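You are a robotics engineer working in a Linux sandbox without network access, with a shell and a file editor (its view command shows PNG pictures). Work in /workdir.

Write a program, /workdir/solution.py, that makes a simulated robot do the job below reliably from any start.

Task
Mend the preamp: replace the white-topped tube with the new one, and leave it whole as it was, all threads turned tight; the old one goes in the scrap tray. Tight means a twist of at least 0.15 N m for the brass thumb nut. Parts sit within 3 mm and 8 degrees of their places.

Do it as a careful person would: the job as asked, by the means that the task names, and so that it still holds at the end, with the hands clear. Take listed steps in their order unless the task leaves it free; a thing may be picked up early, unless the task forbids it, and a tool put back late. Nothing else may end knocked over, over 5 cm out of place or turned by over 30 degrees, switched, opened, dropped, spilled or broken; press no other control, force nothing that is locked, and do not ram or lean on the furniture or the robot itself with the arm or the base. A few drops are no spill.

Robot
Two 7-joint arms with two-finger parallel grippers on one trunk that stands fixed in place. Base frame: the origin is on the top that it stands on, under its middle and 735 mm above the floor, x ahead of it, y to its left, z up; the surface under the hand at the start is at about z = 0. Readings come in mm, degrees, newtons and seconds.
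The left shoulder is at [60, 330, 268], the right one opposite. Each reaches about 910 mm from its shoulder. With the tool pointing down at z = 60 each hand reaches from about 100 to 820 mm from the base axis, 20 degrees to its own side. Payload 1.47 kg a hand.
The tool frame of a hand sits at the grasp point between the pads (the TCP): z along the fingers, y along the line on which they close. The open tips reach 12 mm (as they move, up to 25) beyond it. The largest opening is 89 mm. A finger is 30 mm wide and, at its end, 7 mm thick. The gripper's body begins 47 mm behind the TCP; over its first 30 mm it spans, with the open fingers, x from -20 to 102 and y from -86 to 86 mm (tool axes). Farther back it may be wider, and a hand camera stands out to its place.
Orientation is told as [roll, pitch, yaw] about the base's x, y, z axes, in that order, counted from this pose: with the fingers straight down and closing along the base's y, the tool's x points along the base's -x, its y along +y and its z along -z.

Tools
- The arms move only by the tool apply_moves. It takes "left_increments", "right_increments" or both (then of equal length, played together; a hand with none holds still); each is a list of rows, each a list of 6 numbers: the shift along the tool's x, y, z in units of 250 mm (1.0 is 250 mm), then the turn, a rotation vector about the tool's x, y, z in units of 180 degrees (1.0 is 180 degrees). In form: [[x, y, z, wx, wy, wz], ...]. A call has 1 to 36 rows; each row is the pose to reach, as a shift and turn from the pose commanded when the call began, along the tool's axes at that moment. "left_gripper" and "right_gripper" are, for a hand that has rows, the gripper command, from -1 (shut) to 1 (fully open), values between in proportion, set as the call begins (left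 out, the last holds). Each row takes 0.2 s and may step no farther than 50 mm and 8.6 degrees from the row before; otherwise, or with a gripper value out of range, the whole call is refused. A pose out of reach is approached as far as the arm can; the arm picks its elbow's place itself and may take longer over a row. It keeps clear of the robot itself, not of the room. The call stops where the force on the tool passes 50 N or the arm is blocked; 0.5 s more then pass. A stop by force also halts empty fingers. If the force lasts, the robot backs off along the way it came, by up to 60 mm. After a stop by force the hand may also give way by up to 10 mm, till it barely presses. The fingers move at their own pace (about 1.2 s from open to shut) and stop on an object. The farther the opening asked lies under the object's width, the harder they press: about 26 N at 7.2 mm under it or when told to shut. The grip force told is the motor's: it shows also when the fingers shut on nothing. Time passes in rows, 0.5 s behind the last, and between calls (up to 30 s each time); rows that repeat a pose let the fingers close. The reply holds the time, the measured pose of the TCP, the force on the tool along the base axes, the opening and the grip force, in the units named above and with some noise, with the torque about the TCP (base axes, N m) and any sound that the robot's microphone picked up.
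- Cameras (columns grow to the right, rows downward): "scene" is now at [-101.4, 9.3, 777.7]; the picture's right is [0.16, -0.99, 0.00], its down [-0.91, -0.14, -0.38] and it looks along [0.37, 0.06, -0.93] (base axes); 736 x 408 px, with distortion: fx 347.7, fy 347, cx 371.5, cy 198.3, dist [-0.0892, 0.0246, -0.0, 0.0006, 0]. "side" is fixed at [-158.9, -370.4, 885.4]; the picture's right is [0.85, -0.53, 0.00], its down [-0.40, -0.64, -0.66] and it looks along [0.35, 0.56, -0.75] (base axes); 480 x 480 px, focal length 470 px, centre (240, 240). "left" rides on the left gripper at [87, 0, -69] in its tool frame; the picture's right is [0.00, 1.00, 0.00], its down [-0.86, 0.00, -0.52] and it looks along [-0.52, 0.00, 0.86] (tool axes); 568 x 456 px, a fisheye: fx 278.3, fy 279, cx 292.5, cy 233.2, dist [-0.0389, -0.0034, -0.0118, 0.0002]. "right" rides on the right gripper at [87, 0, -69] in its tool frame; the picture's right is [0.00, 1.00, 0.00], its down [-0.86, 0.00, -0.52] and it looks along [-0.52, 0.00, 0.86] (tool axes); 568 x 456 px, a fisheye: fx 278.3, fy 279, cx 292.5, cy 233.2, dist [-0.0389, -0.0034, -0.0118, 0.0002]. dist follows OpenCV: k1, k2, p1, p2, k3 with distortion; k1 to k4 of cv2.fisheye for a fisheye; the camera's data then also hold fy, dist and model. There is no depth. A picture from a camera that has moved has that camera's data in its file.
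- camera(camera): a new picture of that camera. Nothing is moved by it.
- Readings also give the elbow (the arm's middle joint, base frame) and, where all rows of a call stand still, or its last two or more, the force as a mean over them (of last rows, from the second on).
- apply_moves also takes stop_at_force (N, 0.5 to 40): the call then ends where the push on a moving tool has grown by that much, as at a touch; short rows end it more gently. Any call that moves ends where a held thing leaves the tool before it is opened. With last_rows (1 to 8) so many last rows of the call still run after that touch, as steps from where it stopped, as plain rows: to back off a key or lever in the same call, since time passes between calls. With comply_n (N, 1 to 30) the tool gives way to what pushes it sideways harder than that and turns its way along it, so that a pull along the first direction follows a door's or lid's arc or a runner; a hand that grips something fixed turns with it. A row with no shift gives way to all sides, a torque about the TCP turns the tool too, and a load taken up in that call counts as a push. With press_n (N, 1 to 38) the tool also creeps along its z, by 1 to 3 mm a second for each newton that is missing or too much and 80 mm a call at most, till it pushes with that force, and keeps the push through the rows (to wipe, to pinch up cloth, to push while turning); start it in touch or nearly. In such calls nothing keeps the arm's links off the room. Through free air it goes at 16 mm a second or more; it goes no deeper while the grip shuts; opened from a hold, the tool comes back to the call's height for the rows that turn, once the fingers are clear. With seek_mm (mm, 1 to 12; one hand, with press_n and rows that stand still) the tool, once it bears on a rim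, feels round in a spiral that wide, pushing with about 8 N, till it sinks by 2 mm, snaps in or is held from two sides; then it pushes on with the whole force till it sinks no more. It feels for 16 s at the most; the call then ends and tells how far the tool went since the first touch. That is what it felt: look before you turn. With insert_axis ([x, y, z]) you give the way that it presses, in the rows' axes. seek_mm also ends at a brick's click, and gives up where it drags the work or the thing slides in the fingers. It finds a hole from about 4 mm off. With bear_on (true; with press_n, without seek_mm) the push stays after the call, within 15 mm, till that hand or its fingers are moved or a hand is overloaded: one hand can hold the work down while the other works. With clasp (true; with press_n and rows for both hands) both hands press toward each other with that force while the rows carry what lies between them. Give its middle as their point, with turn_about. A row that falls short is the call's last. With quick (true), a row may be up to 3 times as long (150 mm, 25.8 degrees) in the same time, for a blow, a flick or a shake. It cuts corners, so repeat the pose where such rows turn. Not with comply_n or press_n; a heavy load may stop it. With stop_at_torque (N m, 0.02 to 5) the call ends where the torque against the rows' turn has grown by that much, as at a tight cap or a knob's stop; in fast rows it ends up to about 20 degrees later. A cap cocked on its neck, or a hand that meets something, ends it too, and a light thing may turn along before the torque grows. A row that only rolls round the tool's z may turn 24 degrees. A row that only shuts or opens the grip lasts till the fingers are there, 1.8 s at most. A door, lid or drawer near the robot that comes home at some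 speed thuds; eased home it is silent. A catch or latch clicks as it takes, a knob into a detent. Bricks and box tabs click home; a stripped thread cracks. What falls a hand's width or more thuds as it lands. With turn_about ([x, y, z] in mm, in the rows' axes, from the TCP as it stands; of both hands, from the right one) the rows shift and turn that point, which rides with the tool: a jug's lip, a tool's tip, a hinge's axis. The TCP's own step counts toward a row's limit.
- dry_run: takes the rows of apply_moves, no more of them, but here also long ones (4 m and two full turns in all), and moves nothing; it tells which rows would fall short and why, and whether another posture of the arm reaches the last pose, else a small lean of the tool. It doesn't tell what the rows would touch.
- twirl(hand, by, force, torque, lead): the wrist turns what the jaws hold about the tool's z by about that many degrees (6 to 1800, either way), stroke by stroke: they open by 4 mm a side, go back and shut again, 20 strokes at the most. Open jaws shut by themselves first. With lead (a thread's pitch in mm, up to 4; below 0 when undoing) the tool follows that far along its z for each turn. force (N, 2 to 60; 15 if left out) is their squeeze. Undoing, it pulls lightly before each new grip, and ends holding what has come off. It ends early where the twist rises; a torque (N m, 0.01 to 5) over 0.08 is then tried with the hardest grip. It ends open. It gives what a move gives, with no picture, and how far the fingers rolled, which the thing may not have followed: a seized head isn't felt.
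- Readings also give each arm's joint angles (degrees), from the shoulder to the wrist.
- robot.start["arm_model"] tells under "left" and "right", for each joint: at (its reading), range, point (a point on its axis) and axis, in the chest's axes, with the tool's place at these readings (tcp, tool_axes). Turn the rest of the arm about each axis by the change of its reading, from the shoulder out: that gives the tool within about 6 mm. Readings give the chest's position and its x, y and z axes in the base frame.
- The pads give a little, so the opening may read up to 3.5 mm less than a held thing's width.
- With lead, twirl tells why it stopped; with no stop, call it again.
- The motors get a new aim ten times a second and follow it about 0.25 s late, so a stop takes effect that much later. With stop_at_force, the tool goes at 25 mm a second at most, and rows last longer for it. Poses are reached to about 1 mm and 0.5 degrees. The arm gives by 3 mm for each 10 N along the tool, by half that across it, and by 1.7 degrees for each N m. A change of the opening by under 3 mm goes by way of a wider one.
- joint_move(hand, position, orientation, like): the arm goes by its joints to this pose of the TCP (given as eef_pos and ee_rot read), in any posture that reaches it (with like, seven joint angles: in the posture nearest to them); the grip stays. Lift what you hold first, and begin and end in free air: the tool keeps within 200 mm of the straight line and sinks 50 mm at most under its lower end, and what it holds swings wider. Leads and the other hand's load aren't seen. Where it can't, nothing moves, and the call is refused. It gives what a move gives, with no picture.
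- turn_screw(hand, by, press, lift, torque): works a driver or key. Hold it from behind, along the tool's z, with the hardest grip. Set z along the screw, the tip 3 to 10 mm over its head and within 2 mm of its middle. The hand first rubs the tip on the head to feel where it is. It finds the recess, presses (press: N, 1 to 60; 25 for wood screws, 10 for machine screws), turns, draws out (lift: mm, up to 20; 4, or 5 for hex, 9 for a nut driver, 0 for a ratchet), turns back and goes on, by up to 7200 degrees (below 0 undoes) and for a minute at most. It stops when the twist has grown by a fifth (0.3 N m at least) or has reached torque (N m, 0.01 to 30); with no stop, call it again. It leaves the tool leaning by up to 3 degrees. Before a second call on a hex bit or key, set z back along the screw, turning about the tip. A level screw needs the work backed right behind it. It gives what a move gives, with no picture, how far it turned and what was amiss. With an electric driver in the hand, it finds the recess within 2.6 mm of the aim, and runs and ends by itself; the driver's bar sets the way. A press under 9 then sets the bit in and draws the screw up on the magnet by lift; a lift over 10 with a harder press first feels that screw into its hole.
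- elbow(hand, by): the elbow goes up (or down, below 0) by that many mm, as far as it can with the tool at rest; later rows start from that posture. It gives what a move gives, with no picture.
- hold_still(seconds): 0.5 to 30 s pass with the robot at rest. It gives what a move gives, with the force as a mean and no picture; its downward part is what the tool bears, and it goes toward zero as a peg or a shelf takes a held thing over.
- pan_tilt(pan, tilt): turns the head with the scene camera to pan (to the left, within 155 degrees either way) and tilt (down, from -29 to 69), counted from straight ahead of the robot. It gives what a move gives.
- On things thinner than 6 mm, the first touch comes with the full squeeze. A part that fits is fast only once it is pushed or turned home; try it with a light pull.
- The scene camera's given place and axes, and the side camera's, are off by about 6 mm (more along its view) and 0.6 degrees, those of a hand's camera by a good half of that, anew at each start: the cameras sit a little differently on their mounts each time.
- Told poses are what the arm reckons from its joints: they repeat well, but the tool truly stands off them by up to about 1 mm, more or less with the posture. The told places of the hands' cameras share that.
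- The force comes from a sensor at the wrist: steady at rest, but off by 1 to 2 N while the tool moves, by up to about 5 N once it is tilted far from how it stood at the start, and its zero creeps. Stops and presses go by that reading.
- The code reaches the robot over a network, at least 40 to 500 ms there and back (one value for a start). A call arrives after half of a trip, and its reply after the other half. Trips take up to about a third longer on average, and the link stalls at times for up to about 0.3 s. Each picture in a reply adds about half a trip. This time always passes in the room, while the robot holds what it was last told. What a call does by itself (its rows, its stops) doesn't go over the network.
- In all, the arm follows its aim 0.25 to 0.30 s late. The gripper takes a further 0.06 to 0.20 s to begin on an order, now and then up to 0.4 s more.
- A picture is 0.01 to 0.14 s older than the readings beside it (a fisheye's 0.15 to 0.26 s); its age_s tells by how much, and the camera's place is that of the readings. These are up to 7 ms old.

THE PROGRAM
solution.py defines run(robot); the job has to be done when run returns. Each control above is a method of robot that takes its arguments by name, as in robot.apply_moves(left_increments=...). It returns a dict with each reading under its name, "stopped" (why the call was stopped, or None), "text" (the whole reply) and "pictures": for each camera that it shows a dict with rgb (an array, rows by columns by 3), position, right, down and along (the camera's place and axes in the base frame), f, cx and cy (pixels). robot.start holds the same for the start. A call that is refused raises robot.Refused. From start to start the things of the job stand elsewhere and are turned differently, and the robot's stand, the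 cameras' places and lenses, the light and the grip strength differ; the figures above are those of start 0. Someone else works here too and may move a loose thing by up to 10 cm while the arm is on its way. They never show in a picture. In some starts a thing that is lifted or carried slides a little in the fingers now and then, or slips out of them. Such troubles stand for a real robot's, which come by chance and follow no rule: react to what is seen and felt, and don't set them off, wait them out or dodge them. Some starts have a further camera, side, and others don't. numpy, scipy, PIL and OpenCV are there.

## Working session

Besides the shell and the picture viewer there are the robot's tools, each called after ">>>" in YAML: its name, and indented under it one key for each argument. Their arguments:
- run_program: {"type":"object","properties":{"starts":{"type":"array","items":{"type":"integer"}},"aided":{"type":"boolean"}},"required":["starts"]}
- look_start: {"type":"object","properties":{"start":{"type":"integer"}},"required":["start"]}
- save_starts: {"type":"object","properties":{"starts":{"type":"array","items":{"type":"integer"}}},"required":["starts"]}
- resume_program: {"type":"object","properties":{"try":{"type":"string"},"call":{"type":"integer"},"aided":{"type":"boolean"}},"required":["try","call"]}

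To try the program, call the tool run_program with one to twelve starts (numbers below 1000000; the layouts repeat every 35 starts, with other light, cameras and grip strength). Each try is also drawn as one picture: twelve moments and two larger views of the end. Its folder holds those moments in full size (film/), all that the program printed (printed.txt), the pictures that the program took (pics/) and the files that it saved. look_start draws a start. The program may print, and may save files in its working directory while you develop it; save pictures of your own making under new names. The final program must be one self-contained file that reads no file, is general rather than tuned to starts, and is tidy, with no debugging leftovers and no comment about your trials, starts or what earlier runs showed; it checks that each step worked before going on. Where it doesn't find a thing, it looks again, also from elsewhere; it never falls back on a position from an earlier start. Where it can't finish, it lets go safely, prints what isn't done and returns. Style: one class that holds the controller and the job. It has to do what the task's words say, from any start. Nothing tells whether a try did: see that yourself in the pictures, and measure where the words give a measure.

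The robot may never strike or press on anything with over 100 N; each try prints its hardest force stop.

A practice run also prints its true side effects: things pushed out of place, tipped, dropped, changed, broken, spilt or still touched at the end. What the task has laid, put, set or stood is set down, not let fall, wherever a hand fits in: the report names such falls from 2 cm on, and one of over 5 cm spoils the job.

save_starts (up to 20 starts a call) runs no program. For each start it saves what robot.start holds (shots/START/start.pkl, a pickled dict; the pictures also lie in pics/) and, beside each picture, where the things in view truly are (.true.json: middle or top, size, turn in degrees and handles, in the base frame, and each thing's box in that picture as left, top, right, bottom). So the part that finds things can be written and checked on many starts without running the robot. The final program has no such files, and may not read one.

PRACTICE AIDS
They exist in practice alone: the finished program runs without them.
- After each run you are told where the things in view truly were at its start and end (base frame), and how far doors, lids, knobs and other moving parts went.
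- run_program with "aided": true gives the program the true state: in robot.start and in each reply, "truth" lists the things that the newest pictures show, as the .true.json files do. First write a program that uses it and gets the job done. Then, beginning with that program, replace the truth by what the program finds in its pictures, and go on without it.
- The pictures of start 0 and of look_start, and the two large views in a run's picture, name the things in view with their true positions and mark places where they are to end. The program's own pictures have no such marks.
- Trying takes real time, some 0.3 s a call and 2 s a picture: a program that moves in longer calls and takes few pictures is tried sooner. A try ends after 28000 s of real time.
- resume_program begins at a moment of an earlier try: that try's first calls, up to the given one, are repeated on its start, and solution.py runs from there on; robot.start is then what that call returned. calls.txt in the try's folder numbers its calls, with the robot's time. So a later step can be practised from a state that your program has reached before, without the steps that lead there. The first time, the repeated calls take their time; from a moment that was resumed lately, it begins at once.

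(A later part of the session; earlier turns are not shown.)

View /workdir/v/m.png

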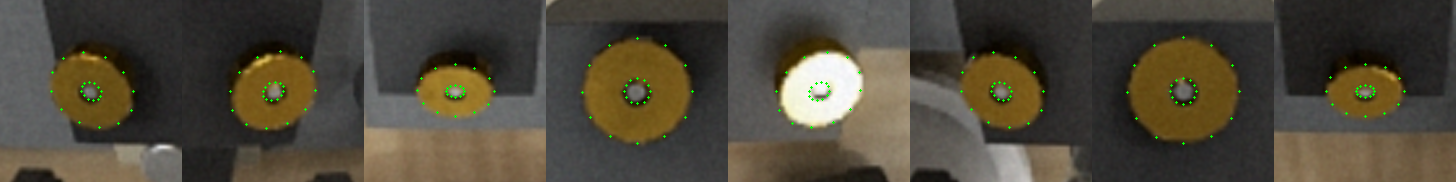

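```bash
cd /workdir && wc -l src/*.py && cat src/a_head.py src/a_robot.py
```

```text
  200 src/a_head.py
  127 src/a_robot.py
  362 src/b_see.py
  739 src/c_job.py
   61 src/debug.py
 1489 total
"""Mends the preamp: swaps its white-topped tube for the new one and closes it up again.

Lengths are in mm and angles in degrees. A "place" is (x, y, turn) on the table. The preamp's own
axes start in the middle of its cage: u points to its back and v to its left.
"""
from functools import lru_cache, partial
from itertools import chain, islice
from types import SimpleNamespace as Record

import cv2
import numpy as np
from scipy.optimize import least_squares
from scipy.spatial.transform import Rotation

UP = np.array([0.0, 0.0, 1.0])
HANDS = ("right", "left")

# Heights over the table.
MAT, TRAY_FLOOR, TRAY_RIM, CHASSIS, SOCKET_TOP, CAGE_TOP, STUD_TOP = 9, 4, 28, 39, 51, 123, 135
# The preamp's parts, in its own axes.
BOARD = (-60, 120), (-240, 240)
BODY = (-45, 105), (-105, 105)
TRANSFORMER = (56, 98), (19, 80)
CAPACITORS = (65, 89), (-81, -18)
KNOBS = (-58, -45), (-82, 82)
RING_STANDS = (-15, 180, 0), (75, 180, 0)
CAGE = (-28, 28), (-83, 83)
TRAY = (-57, 57), (-42, 42)
STUD_V, SOCKET_V = 68, 26
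CAGE_HEIGHT, NUT_HEIGHT, NUT_RADIUS, THREAD_TURNS, PITCH = 84, 13, 12.2, 6, 1.0
# A tube, along its axis: pins, brown base, glass, and a dome round DOME.
PINS, BASE, DOME, TUBE_LENGTH, BASE_RADIUS, GLASS_RADIUS = 11, 29.5, 60.3, 74, 14.6, 13.7
# Where parts wait on the free end of the mat, in the board's axes.
WAITING = {"cage": (-15, -207), "new tube": (85, -208), "left nut": (48, -140),
           "right nut": (98, -140), "old tube": (85, -208)}
LYING_WAY = 180  # A tube that is laid there with its top this way is easy to stand up.
# How far the TCP is over the underside of what the hand holds from above.
NUT_HOLD, TUBE_HOLD, CAGE_HOLD = 27.5, 65, 83
# The hand's turns against the preamp as a tube goes in (clear of the posts, with the red mark in
# view), and their costs.
FITTING_TURNS = (-52, 0), (45, 3)
# How far back from a point and how high over it the hand is held to look at it, best first.
CLOSE_UP = (90, 100), (40, 120), (90, 160), (0, 160), (-50, 190)
FROM_ABOVE = (20, 85), (0, 120), (-40, 130), (60, 130)
TIGHT = 0.25  # N m, with a margin over what is asked
# Joint angles of an arm that is out of the way, and of one that is about to work.
PARKED = {"right": (-20, -30, 0, 120, 0, 90, 0), "left": (-155, 25, 0, 95, 0, 60, 0)}
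READY = {"right": (45, -10, 0, 105, 0, 85, 0), "left": (-25, -20, 0, 105, 0, 95, 0)}
HAND_CAMERA = np.array([87.0, 0.0, -69.0])
ROW_UNITS = np.array([250, 250, 250, 180, 180, 180])
WIDE_OPEN, HOVER = 89, 70


# ---------------------------------------------------------------------------------- geometry

def unit(v):
    return v / (np.linalg.norm(v, axis=-1, keepdims=True) + 1e-9)


def heading(angle):
    a = np.radians(angle)
    return np.stack([np.cos(a), np.sin(a), np.zeros_like(a)], -1)


def bearing(v):
    return np.degrees(np.arctan2(v[1], v[0]))


def leaning(azimuth, tilt):
    """The direction that leans from the vertical by tilt toward azimuth."""
    t = np.radians(tilt)[..., None]
    return heading(azimuth) * np.sin(t) + UP * np.cos(t)


def wrapped(angle):
    return (angle + 180) % 360 - 180


def turned(axis, angle):
    return Rotation.from_rotvec(np.asarray(axis) * angle, degrees=True).as_matrix()


def turn_between(a, b):
    """The rotation vector from orientation a to b, in the axes of a."""
    return Rotation.from_matrix(a.T @ b).as_rotvec(degrees=True)


def aligning(a, b):
    """The least rotation that takes direction a to b."""
    return turned(unit(np.cross(a, b)), np.degrees(np.arccos(np.clip(a @ b, -1, 1))))


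def downward(yaw):
    """The tool's axes with the fingers straight down."""
    return turned(UP, yaw) @ np.diag([-1.0, 1.0, -1.0])


def grid(*axes):
    return np.stack(np.meshgrid(*axes, indexing="ij"), -1).astype(float)


def placed(place, points):
    """Points given in a thing's own axes, for one place of it or for many."""
    place, points = np.asarray(place, float)[..., None, :], np.asarray(points, float)
    c, s = np.cos(np.radians(place[..., 2])), np.sin(np.radians(place[..., 2]))
    u, v, z = points[..., 0], points[..., 1], points[..., 2]
    return np.stack([place[..., 0] + c * u - s * v, place[..., 1] + s * u + c * v, z + 0 * c], -1)


def rim(shape, z, spacing=10):
    """Points round a rectangle, and their outward normals."""
    points, normals = [], []
    for k in (0, 1):
        low, high = shape[1 - k]
        for t in np.linspace(low + 5, high - 5, int((high - low) / spacing) + 1):
            for side, sign in zip(shape[k], (-1, 1)):
                points.append((side, t, z) if k == 0 else (t, side, z))
                normals.append((sign, 0, 0) if k == 0 else (0, sign, 0))
    return np.array(points, float), np.array(normals, float)


def block(place, u, v, z, corner=0):
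    """An upright box with rounded corners."""
    middle = placed(place, [[np.mean(u), np.mean(v), np.mean(z)]])[0]
    return Record(middle=middle, axes=turned(UP, place[2]), corner=corner, top=z[1],
                  half=np.ptp([u, v, z], axis=1) / 2)


def post(point, radius, z):
    return block((point[0], point[1], 0), (-radius, radius), (-radius, radius), z, radius)


def outside(a, b):
    """The signed distance from a shape, given the distances along two of its axes."""
    return np.hypot(np.maximum(a, 0), np.maximum(b, 0)) + np.minimum(np.maximum(a, b), 0)


def beside(solid, points):
    """The signed distance of points from a solid, as seen from above."""
    d = np.abs((points - solid.middle) @ solid.axes) - solid.half + solid.corner
    return outside(d[..., 0], d[..., 1]) - solid.corner


def distance(solid, points):
    return outside(beside(solid, points), np.abs(points[..., 2] - solid.middle[2]) - solid.half[2])


def hidden(solids, eye, points):
    """Which points the solids hide from the eye."""
    covered = np.zeros(points.shape[:-1], bool)
    for solid in solids:
        start, way = (eye - solid.middle) @ solid.axes, (points - eye) @ solid.axes + 1e-9
        half = solid.half - np.array([0.2, 0.2, 0]) * solid.corner
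        a, b = (-half - start) / way, (half - start) / way
        covered |= np.minimum(a, b).max(-1).clip(0) < np.maximum(a, b).min(-1).clip(None, 1)
    return covered


def shell(x, y, z, far_y=None, spacing=7):
    """Points on a box whose width may change from y at z[0] to far_y at z[1]."""
    far_y = far_y or y
    counts = [int(abs(b - a) / spacing) + 2 for a, b in (x, far_y, z)]
    s = grid(*[np.linspace(0, 1, n) for n in counts]).reshape(-1, 3)
    a, b, c = s[((s == 0) | (s == 1)).any(1)].T
    across = (1 - c) * (y[0] + b * (y[1] - y[0])) + c * (far_y[0] + b * (far_y[1] - far_y[0]))
    return np.c_[x[0] + a * (x[1] - x[0]), across, z[0] + c * (z[1] - z[0])]


def tube_shape(centre, axis):
    a = unit(np.cross(axis, [0.6, 0.8, 0.01]))
    ring = heading(np.arange(0, 360, 45.0))[:, :2] @ np.array([a, np.cross(axis, a)])
    profile = ((0, 9), (PINS, 15), (BASE, 15), (45, 14), (DOME, 14), (TUBE_LENGTH, 3))
    return np.vstack([centre + axis * (t - TUBE_LENGTH / 2) + r * ring for t, r in profile])


def tube_solid(tube):
    level = np.hypot(*tube.axis[:2])
    length, height = 15 + 22 * level, 15 + 22 * abs(tube.axis[2])
    return block((*tube.centre[:2], bearing(tube.axis)), (-length, length), (-15, 15),
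                 (tube.centre[2] - height, tube.centre[2] + height), 15)


def climb(score, start, span, rounds=5, steps=2):
    """Finds the best of a score over ever finer grids; the score takes many tries at once."""
    best, span = np.array(start, float), np.array(span, float)
    moves = grid(*[np.linspace(-1, 1, 2 * steps + 1) if s else [0] for s in span])
    for _ in range(rounds):
        tries = best + moves.reshape(-1, len(span)) * span
        values = np.concatenate([score(tries[i:i + 4000]) for i in range(0, len(tries), 4000)])
        best, span = tries[np.argmax(values)], span / 2
    return best, values.max()


def peaks(values, count):
    """Flat indices of the highest local peaks of a map."""
    values = values.astype(np.float32)
    top = (values >= cv2.dilate(values, np.ones((7, 7), np.uint8))) & (values > 0)
    return sorted(np.flatnonzero(top), key=lambda i: -values.flat[i])[:count]


# ---------------------------------------------------------------------------------- hand and arm

def pose(position, tool, opening=WIDE_OPEN, cost=0.0):
    """A pose of the hand; where there is a choice, those of low cost come first."""
    return Record(position=np.array(position, float), tool=tool, opening=opening, cost=cost)


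def shifted(goal, step):
    return pose(goal.position + step, goal.tool, goal.opening, goal.cost)


def raised(goal, height):
    return shifted(goal, UP * height)


def between(a, b, share):
    return pose(a.position + (b.position - a.position) * share,
                a.tool @ turned(turn_between(a.tool, b.tool), share))


def tip_reach(opening):
    return float(np.interp(opening, [12, 25, 35, 50, 70, 89], [25, 24.8, 24.2, 22.3, 18.4, 11.8]))


def hand_shape(opening):
    """The hand's convex parts in the tool's axes: (fingers, the rest, what its camera can't see)."""
    tip, pad = tip_reach(opening), opening / 2
    finger = [shell((-15, 15), (pad, pad + 7), (tip, tip - 12)),
              shell((-15, 15), (pad, pad + 13), (tip - 12, tip - 42))]
    knuckle = [shell((-18, 18), (pad, pad + 14), (tip - 42, tip - 72), (pad - 5, pad + 43), 10),
               shell((-18, 18), (pad - 5, pad + 48), (tip - 72, tip - 90), spacing=12)]
    body = [shell((-22, 38), (-52, 52), (-47, -160), spacing=14)]
    behind = [shell((68, 112), (-15, 15), (-66, -106), spacing=12),
              shell((38, 68), (-15, 15), (-85, -130), spacing=15),
              shell((-58, -22), (-30, 30), (-88, -127), spacing=14)]
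    return (finger + [part * [1, -1, 1] for part in finger],
            knuckle + [part * [1, -1, 1] for part in knuckle] + body, behind)


@lru_cache(None)
def hand_points(opening):
    """Points on the hand, and the room that each of them needs."""
    fingers, body, behind = hand_shape(opening)
    fingers, rest = np.vstack(fingers), np.vstack(body + behind)
    return np.vstack([fingers, rest]), np.repeat([2, 7], [len(fingers), len(rest)])


def hand_room(goal, solids, load=None):
    """How much more room than they need the hand and its load have at a pose."""
    points, needs = hand_points(round(goal.opening))
    over_mat = (goal.position[2] + points @ goal.tool[2] - MAT - needs)[needs > 2].min()
    if load is not None:
        points, needs = np.vstack([points, load]), np.r_[needs, np.full(len(load), 6)]
    points = goal.position + points @ goal.tool.T
    near = [solid for solid in solids if beside(solid, goal.position) < 220]
    return min([over_mat] + [(distance(solid, points) - needs).min() for solid in near])


def arm_at(model, angles):
    """The arm's joints and its tool's pose at these joint angles."""
    angles = np.array(angles, float)
    turn, shift, joints, axes = np.eye(3), model.chest, [], []
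    steps = turned(model.axis, (angles - model.at)[:, None])
    for point, axis, step in zip(model.point, model.axis, steps):
        joints.append(turn @ point + shift)
        axes.append(turn @ axis)
        turn = turn @ step
        shift = joints[-1] - turn @ point
    arm = pose(turn @ model.tcp + shift, turn @ model.tool_axes.T)
    arm.angles, arm.joints, arm.axes = angles, np.array(joints), np.array(axes)
    return arm


def posture(model, goal):
    """The arm as near to a pose as it gets with its elbow up; "fits" tells if it gets there."""
    upright = np.array([0, 0, 0.02, 0, 0, 0])

    def misses(angles):
        arm = arm_at(model, np.r_[angles, 0])
        return np.r_[arm.position - goal.position, 200 * (arm.tool - goal.tool)[:, 2], upright @ angles]

    def slopes(angles):
        arm = arm_at(model, np.r_[angles, 0])
        motion = np.c_[np.cross(arm.axes, arm.position - arm.joints),
                       200 * np.cross(arm.axes, arm.tool[:, 2])]
        return np.vstack([np.radians(motion[:6]).T, upright])

    low, high = np.array([[-130, -85, -42, 25, -110, 15], [130, 90, 42, 180, 110, 165]])
    swing = bearing(goal.position - 200 * goal.tool[:, 2] - model.point[0]) * model.axis[0, 2]
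    start = np.clip([swing, -10, 0, 110, 0, 80], low + 1, high - 1)
    best = least_squares(misses, start, slopes, (low, high), ftol=1e-3, max_nfev=40)
    arm = arm_at(model, np.r_[best.x, 0])
    roll = turn_between(arm.tool, goal.tool)[2] * np.sign(arm.axes[6] @ arm.tool[:, 2])
    arm = arm_at(model, np.r_[best.x, roll])
    arm.fits = np.linalg.norm(best.fun[:6]) < 1.5 and abs(roll) < 165
    return arm


def arm_room(arm, solids):
    """How much room the forearm and the wrist have."""
    bends = [arm.joints[3], arm.joints[5], arm.position - 247 * arm.tool[:, 2],
             arm.position - 170 * arm.tool[:, 2]]
    spine = np.vstack([np.linspace(a, b, 5)[1:] for a, b in zip(bends, bends[1:])])
    return min([spine[:, 2].min() - MAT] + [distance(solid, spine).min() for solid in solids]) - 55


def tube_grasps(tube):
    """Ways to take a tube between the fingers, with the hand leaning along them."""
    tilt = np.degrees(np.arccos(tube.axis[2]))
    if tilt == 0:
        choices = [(yaw, 53, 45, 0) for yaw in range(0, 360, 15)]
    else:
        choices = [(bearing(tube.axis) + flip + skew, along, opening, cost + (48 - along) / 7)
                   for flip in (0, 180) for along in (48, 36, 20)
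                   for skew, opening, cost in ((0, 54, 0), (0, 42, 2), (0, 36, 5), (12, 46, 5), (-12, 46, 5))]
    grasps = []
    for yaw, along, opening, cost in choices:
        for lean in range(-60, 61, 15):
            tool = downward(yaw) @ turned((0, 1, 0), lean)
            fingers = tool[:, 2]
            position = tube.centre + tube.axis * (along - TUBE_LENGTH / 2) - 12 * fingers
            if tilt > 65:  # The fingers' corners have to stay off what the tube lies on.
                position += UP * (12.8 * abs(fingers[2]) + 15 * abs(tool[2, 0]) - 10.5)
            grasps.append(pose(position, tool, opening, cost + (lean / 15) ** 2 / 2 + abs(lean) / 10))
    return grasps
```

```bash
cd /workdir && cat src/b_see.py
```

```text
# ---------------------------------------------------------------------------------- pictures

def make_view(picture):
    """A picture as three tones (log light, log red over green, log green over blue)."""
    rgb = picture["rgb"].astype(np.float32)
    soft = np.log(cv2.GaussianBlur(rgb, (0, 0), 1.0) + 6)
    light = np.log(cv2.GaussianBlur(rgb, (0, 0), 0.6).mean(2) + 6)
    eye = np.array(picture["position"], float)
    axes = np.array([picture["right"], picture["down"], picture["along"]], float)
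    return Record(tones=np.dstack([light, soft[..., 0] - soft[..., 1], soft[..., 1] - soft[..., 2]]),
                  eye=eye, axes=axes, told=(eye, axes), fisheye=picture.get("model") == "fisheye",
                  focal=np.array([picture["f"], picture.get("fy", picture["f"])], np.float32),
                  middle=np.array([picture["cx"], picture["cy"]], np.float32),
                  dist=[float(k) for k in picture.get("dist", [0] * 5)])


def remount(view, mount):
    """Corrects a hand camera's told place by its shift and turn on the mount."""
    view.eye = view.told[0] + view.tool @ mount[:3]
    view.axes = view.told[1] @ turned(view.tool @ mount[3:], 1).T


def blank_hand(view, hand):
    """Blanks what a hand's camera shows of that hand, and the lens's dark border."""
    blank = np.ones(view.tones.shape[:2], np.uint8)
    cv2.circle(blank, view.middle.astype(int).tolist(), int(view.focal[0] * 1.01), 0, -1)
    fingers, body, _ = hand_shape(hand.opening)
    for part in fingers + body:
        pixels = project(view, hand.position + part @ hand.tool.T)
        cv2.fillConvexPoly(blank, cv2.convexHull(pixels.astype(np.int32)), 1)
    view.tones[cv2.dilate(blank, np.ones((9, 9), np.uint8)) > 0] = np.nan


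def project(view, points):
    x, y, z = np.moveaxis(((points - view.eye) @ view.axes.T).astype(np.float32), -1, 0)
    k = view.dist
    if view.fisheye:
        r = np.hypot(x, y) + 1e-6
        angle = np.minimum(np.arctan2(r, z), 1.3)
        q = angle * angle
        scale = angle * (1 + q * (k[0] + q * (k[1] + q * (k[2] + q * k[3])))) / r
    else:
        z = np.maximum(z, 1)
        q = (x * x + y * y) / (z * z)
        scale = (1 + q * (k[0] + q * (k[1] + q * k[4]))) / z
    return np.stack([x * scale, y * scale], -1) * view.focal + view.middle


def sample(view, points):
    """The tones that the view shows at points; NaN where it doesn't show them."""
    pixels = project(view, points).astype(np.float32)
    flat = pixels.reshape(-1, 2)
    padded = np.pad(flat, ((0, -len(flat) % 512), (0, 0))).reshape(-1, 512, 2)
    tones = cv2.remap(view.tones, padded, None, cv2.INTER_LINEAR, borderValue=(np.nan,) * 3)
    return tones.reshape(-1, 3)[:len(flat)].reshape(pixels.shape[:-1] + (3,))


def lightness(tones):
    return tones[..., 0]


def darkness(tones):
    return -tones[..., 0]


def greyness(tones):
    return -tones[..., 2]


def redness(tones):
    return np.clip((tones[..., 1] - tones[..., 2] - 0.3) / 0.6, 0, 1)


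def brassiness(tones):
    """Yellow, or the glare that a nut's face throws back."""
    yellow, glare = (tones[..., 2] - tones[..., 1] - 0.3) / 0.5, (tones[..., 0] - 5.35) / 0.15
    return np.clip(np.maximum(yellow, glare), 0, 1)


def tint(tones):
    """Reddish above zero and greenish below; wood and grey come out alike."""
    return tones[..., 1] - 0.55 * tones[..., 2]


def brownness(view, tones):
    brown = np.clip((tint(tones) - view.cast) / 0.1, -0.5, 1)
    return brown * (tones[..., 1] < 0.6) * (tones[..., 0] < view.level)


def mean_seen(values, prior):
    """The mean over the last axis of what was seen, drawn toward zero where that is little."""
    return np.nansum(values, -1) / (np.isfinite(values).sum(-1) + prior)


def edge_steps(view, points, normals, look, gap, solids=()):
    """How much more of a look there is just inside an outline than just outside it."""
    step = look(sample(view, points - gap * normals)) - look(sample(view, points + gap * normals))
    skyline = ((view.eye - points) * normals).sum(-1) < 8
    return np.where(skyline & ~hidden(solids, view.eye, points), np.tanh(step / 0.3), np.nan)


def outline_score(views, places, shape, z, look, gap, solids=()):
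    """How well a rectangle's edge shows at each of these places."""
    own, outward = rim(shape, z, max(4 * gap, 6))
    points = placed(places, own)
    normals = placed(places, own + outward) - points
    steps = [edge_steps(view, points, normals, look, gap, solids) for view in views]
    return mean_seen(np.concatenate(steps, -1), len(own) / 4)


def cage_score(views, places, top, gap):
    return outline_score(views, places, CAGE, top, darkness, gap)


def preamp_score(views, places, gap, caged, solids):
    body = outline_score(views, places, BODY, CHASSIS, lightness, gap, solids)
    if caged:
        return (body + 2 * cage_score(views, places, CAGE_TOP, gap)) / 3
    return (2 * body + outline_score(views, places, TRANSFORMER, 76, darkness, gap)) / 3


def fit_place(score, place, span):
    """The place within a span of a given one that scores best, and its score."""
    tries = place + grid(*[np.arange(-(s // 3) * 3, s + 1, 3) for s in span]).reshape(-1, 3)
    values = np.concatenate([score(tries[i:i + 2000], 3) for i in range(0, len(tries), 2000)])
    return climb(lambda places: score(places, 1), tries[values.argmax()], (2.4, 2.4, 2))


def nut_score(views, tops, gap, solids=()):
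    """How well a nut's top face shows round each of these points."""
    ring, tops = heading(np.arange(0, 360, 15.0)), tops[:, None]
    terms = []
    for view in views:
        hub, face, edge, beyond = (sample(view, tops + ring * r)
                                   for r in (2.9, 5.5, NUT_RADIUS - gap, NUT_RADIUS + gap))
        step = 0.7 * (brassiness(edge) - brassiness(beyond)) + lightness(edge - beyond)
        term = (np.tanh(step) + 0.5 * np.tanh(2 * lightness(face - hub))
                + 0.5 * (brassiness(face) + brassiness(edge) - 1.5)) / 1.5
        terms.append(np.where(hidden(solids, view.eye, tops), np.nan, term))
    return mean_seen(np.concatenate(terms, -1), 4)


def fit_nut(views, top, span, solids=()):
    """The middle of a nut's top within a span of a given point, and its score."""
    top, _ = climb(lambda tops: nut_score(views, tops, 3, solids), top, span, 1, 6)
    return climb(lambda tops: nut_score(views, tops, 0.8, solids), top, np.minimum(span, 2.5), 6)


def tube_evidence(view, centres, axes, gap, solids):
    """Sums and weights for each of a tube's features, for many poses of it."""
    sight = unit(view.eye - centres)
    end_on = (sight * axes).sum(-1)
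    side_on = np.sqrt((1 - end_on ** 2).clip(1e-4))
    sight, axis, centre = sight[:, None], axes[:, None], centres[:, None]
    side = unit(np.cross(axis, sight))
    front = np.cross(side, axis)

    def at(along, radius=0.0, angle=0.0):
        along, angle = np.asarray(along)[..., None], np.radians(angle)[..., None]
        outward = side * np.sin(angle) + front * np.cos(angle)
        return centre + axis * (along - TUBE_LENGTH / 2) + radius * outward

    def edge(points, normals, signed=False):
        across = unit(normals) * gap
        along = np.cross(across, sight)
        d, e = (sample(view, points + way) - sample(view, points - way) for way in (across, along))
        size = [np.sqrt((x * x * np.float32([1, 2, 2])).sum(-1)) for x in (d, e)]
        return np.tanh((lightness(d) if signed else size[0]) / 0.25) - 0.7 * np.tanh(size[1] / 0.25)

    def ripple(points):
        return np.tanh(np.abs(np.diff(lightness(sample(view, points)))) / 0.3)

    flanks, fan, circle = np.repeat([90, -90], 4), np.arange(-75, 76, 25), np.arange(-150, 151, 30)
    outward = np.sign(flanks)[:, None] * side
    bend, round_ = np.radians(fan)[:, None], np.radians(circle)[:, None]
    rising = np.cross(sight, side * np.cos(bend) - front * np.sin(bend))
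    ball = np.cross(sight, side) * np.cos(round_) + side * np.sin(round_)
    dome = edge(at(DOME) + GLASS_RADIUS * ball, ball)
    wall = at(np.repeat([16, 24], 3), BASE_RADIUS, np.tile([-40, 0, 40], 2))
    gaudy = np.abs(sample(view, at([30, 40, 50, 60]))[..., 1] - view.cast - 0.1)
    free = ~hidden(solids, view.eye, at([18, 42, 62])).T
    features = [
        (edge(at(np.tile([33, 40, 47, 54], 2), GLASS_RADIUS, flanks), outward), side_on * free[1]),
        (edge(at(np.tile([13, 18, 23, 28], 2), BASE_RADIUS, flanks), outward), side_on * free[0]),
        (np.where((np.abs(circle) < 100) | (end_on[:, None] > 0.6), dome, np.nan), free[2]),
        (edge(at(BASE, 14.2, fan), rising, True), (2 * side_on).clip(0, 1) * free[0]),
        (edge(at(PINS, BASE_RADIUS, fan), -rising, True), side_on * free[0]),
        (brownness(view, sample(view, wall)), side_on ** 2 * free[0]),
        (ripple(at(62) + 8 * ball), free[2]),
        (ripple(at(5, 10, np.arange(-60, 61, 20))), ((0.6 - end_on) / 0.4).clip(0, 1) * free[0]),
        (-np.clip((gaudy - 0.3) / 0.2, 0, 1), free[1])]
    nearness = (300 / np.linalg.norm(view.eye - centres, axis=-1)).clip(0, 1.5)
    return np.array([[np.nan_to_num(values).mean(-1) * weight * nearness for values, weight in features],
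                     [np.isfinite(values).mean(-1) * weight * nearness for values, weight in features]])


def tube_score(views, centres, axes, gap, solids=()):
    """How well a tube shows in each of these poses."""
    total, weight = sum(tube_evidence(view, centres, axes, gap, solids) for view in views)
    return np.array([1, 1, 1, 1, 0.5, 1, 0.5, 0.5, 2]) @ (total / (weight + 0.6)) / 6.5


def fit_tube(views, tube, span, solids=()):
    """The centre of a tube of known axis within a span of the given one, and its score."""
    def score(gap):
        return lambda centres: tube_score(views, centres, np.tile(tube.axis, (len(centres), 1)), gap, solids)

    centre, _ = climb(score(2), tube.centre, span, 1, 3)
    return climb(score(1), centre, np.minimum(span, 1.5), 4)


def whiteness(views, tube):
    """How bright and even a tube's dome is: high for a white top and low for a mirror one."""
    values = []
    for view in views:
        dome = tube.centre + tube.axis * (DOME + 3 - TUBE_LENGTH / 2)
        spots = grid(*[np.linspace(-6, 6, 7)] * 2).reshape(-1, 2) @ view.axes[:2]
        light = lightness(sample(view, dome + spots))
        values.append(light.mean() - view.level - 2 * light.std())
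    return mean_seen(np.array(values), 1e-6)


def mark_bearing(views, tube, solids=()):
    """The way that the red mark on a standing tube's base faces, or None if it doesn't show."""
    angles = np.arange(0, 360, 1.5)
    outward = heading(angles) @ aligning(UP, tube.axis).T
    along = np.array([15, 18, 21, 24])[:, None, None] - TUBE_LENGTH / 2
    wall = tube.centre + tube.axis * along + BASE_RADIUS * outward
    votes = []
    for view in views:
        facing = outward @ unit(np.cross(np.cross(tube.axis, view.eye - tube.centre), tube.axis))
        red = np.nan_to_num(tint(sample(view, wall)) - view.cast) * ~hidden(solids, view.eye, wall)
        red = red.mean(0) * (facing > 0.25)
        if red.max() > 0.25:
            near = np.abs(wrapped(angles - angles[red.argmax()])) < 25
            share = (red - red.max() / 2).clip(0) * near * facing
            votes.append(unit(share @ heading(angles)) * red.max() * facing[red.argmax()] ** 2)
    return bearing(np.sum(votes, 0)) if votes else None


def caged_preamp(views):
    """The place that looks most like two brass nuts on a dark cage, and how much it does."""
    plane = grid(np.arange(60, 560, 2), np.arange(-300, 600, 2), [CAGE_TOP + NUT_HEIGHT])[:, :, 0]
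    radius = np.linalg.norm(grid(np.arange(-22, 23, 2), np.arange(-22, 23, 2)), axis=-1)
    core, ring = (m / m.sum() for m in (radius <= 10, (radius > 16) & (radius <= 22)))
    total = 0
    for view in views:
        tones = sample(view, plane)
        brass = np.nan_to_num(brassiness(tones))
        dark = np.nan_to_num(np.clip((view.level - 0.1 - lightness(tones)) / 0.3, 0, 1))
        spot = cv2.filter2D(brass, -1, core - ring) * cv2.filter2D(dark, -1, ring)
        total = total + np.sqrt(cv2.dilate(spot.clip(0), np.ones((7, 7), np.uint8)))
    total = cv2.GaussianBlur(total, (0, 0), 2)
    pairs = []
    for turn in range(-90, 90, 2):
        dx, dy, _ = heading(turn + 90.0) * STUD_V / 2
        both = np.minimum(*[cv2.warpAffine(total, np.array([[1, 0, s * dy], [0, 1, s * dx]]),
                                           total.shape[::-1]) for s in (1, -1)])
        pairs.append((np.r_[plane.reshape(-1, 3)[both.argmax(), :2], turn], both.max()))
    return max(pairs, key=lambda pair: pair[1])




def patch(around, reach, spacing, z=0):
    """A square of points round a spot, as far as it lies over the table."""
    low, high = np.maximum(around[:2] - reach, (50, -450)), np.minimum(around[:2] + reach, (520, 750))
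    return grid(*[np.arange(a, max(b, a + 1), spacing) for a, b in zip(low, high)], [z])[:, :, 0]


def free_of(solids, points, room):
    return np.min([distance(solid, points) for solid in solids], 0) > room


def spot_tray(views, around, reach):
    plane = patch(around, reach + 60, 3, TRAY_RIM / 2)
    red = mean_seen(np.stack([redness(sample(view, plane)) for view in views], -1), 0.01)
    red = cv2.morphologyEx(np.uint8(red > 0.45), cv2.MORPH_CLOSE, np.ones((5, 5), np.uint8))
    red = cv2.morphologyEx(red, cv2.MORPH_OPEN, np.ones((5, 5), np.uint8))
    count, labels = cv2.connectedComponents(red)
    fits = []
    for label in range(1, count):
        points = plane[labels == label][:, :2].astype(np.float32)
        middle, size, turn = cv2.minAreaRect(points)
        if 400 < len(points) < 2500:
            fits += [fit_place(lambda places, gap: outline_score(views, places, TRAY, TRAY_RIM, redness, gap + 1),
                               np.r_[middle, turn + quarter], (18, 18, 12)) for quarter in (0, 90)]
    place, score = max(fits, key=lambda fit: fit[1], default=(None, 0))
    if score > 0.3:
        return Record(centre=np.r_[place[:2], TRAY_RIM], solid=block(place, *TRAY, (0, TRAY_RIM), 10))
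    return None


def spot_cage(views, around, reach, turn, floor):
    fits = []
    for ground in (0, MAT):
        top = ground + CAGE_HEIGHT
        place, score = fit_place(lambda places, gap: cage_score(views, places, top, gap),
                                 np.r_[around[:2], turn], (min(reach, 150),) * 2 + (min(reach / 4, 45),))
        if floor(np.r_[place[:2], 0]) == ground and score > 0.45:
            fits.append(Record(centre=np.r_[place[:2], top], place=place, score=score,
                               solid=block(place, *CAGE, (ground, top))))
    return max(fits, key=lambda fit: fit.score, default=None)


def spot_nut(views, around, reach, floor, solids):
    tops = patch(around, reach, 2.5)
    tops[..., 2] = floor(tops) + NUT_HEIGHT
    brass = mean_seen(np.stack([brassiness(sample(view, tops)) for view in views], -1), 0.5)
    seeds = peaks(cv2.blur(brass, (7, 7)) * free_of(solids, tops, 6), 6)
    fits = [fit_nut(views, tops.reshape(-1, 3)[seed], (8, 8, 0), solids) for seed in seeds]
    fits = [(top, score) for top, score in fits if score > 0.4 and free_of(solids, top, 6)]
    if fits:
        top, _ = max(fits, key=lambda fit: fit[1])
        return Record(centre=top, solid=post(top, 13, (top[2] - NUT_HEIGHT, top[2])))
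    return None


def spot_tube(views, around, reach, floor, solids):
    """A tube that stands, leans or lies."""
    def resting(poses):
        """Centres and axes for rows of x, y, azimuth and tilt."""
        axes = leaning(poses[:, 2], poses[:, 3].clip(0, 92))
        centres = poses[:, :3] * [1, 1, 0]
        height = TUBE_LENGTH / 2 * axes[:, 2] + 6.5 * np.hypot(axes[:, 0], axes[:, 1])
        return centres + UP * (floor(centres - 25 * axes) + height.clip(14))[:, None], axes

    def score(poses, gap):
        centres, axes = resting(poses)
        return tube_score(views, centres, axes, gap, solids) * free_of(solids, centres, 6)

    def refined(start):
        span = np.array([4, 4, 10, 12]) * [1, 1, start[3] > 0, start[3] > 0]
        best, _ = climb(partial(score, gap=2.2), start, span, 2)
        if 0 < best[3] < 20:
            return refined(best * [1, 1, 0, 0])
        return climb(partial(score, gap=1.2), best, span * 0.4, 4)

    plane = patch(around, reach, 4)
    spots = plane.reshape(-1, 3)
    standing = np.c_[spots, np.zeros(len(spots))]
    values = np.concatenate([score(standing[i:i + 4000], 2.5) for i in range(0, len(spots), 4000)])
    seeds = [standing[i] for i in peaks(values.reshape(plane.shape[:2]), 3)]
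    bases = plane + UP * (floor(plane) + 18)[..., None]
    brown = [np.where(hidden(solids, view.eye, bases), np.nan, brownness(view, sample(view, bases)))
             for view in views]
    brown = mean_seen(np.stack(brown, -1), 1)
    brown = cv2.GaussianBlur(brown, (0, 0), 1.5) - cv2.blur(brown.clip(0), (17, 17))
    brown *= free_of(solids, bases, 0)
    tilted = grid(*[np.arange(-8, 9, 4)] * 2, np.arange(0, 360, 15), [35, 55, 73, 91]).reshape(-1, 4)
    along = np.c_[leaning(tilted[:, 2], tilted[:, 3])[:, :2], np.zeros((len(tilted), 2))]
    tries = ([standing[i] + tilted + 17 * along for i in peaks(brown, 12)]
             + [seed + tilted - 15 * along for seed in seeds])
    tries = [(poses, score(poses, 3)) for poses in tries]
    seeds += [poses[values.argmax()] for poses, values in sorted(tries, key=lambda t: -t[1].max())[:3]]
    best, value = max(map(refined, seeds), key=lambda fit: fit[1], default=(None, 0))
    if value < 0.22:
        return None
    (centre,), (axis,) = resting(best[None])
    tube = Record(centre=centre, axis=axis, score=value)
    tube.solid = tube_solid(tube)
    return tube
```

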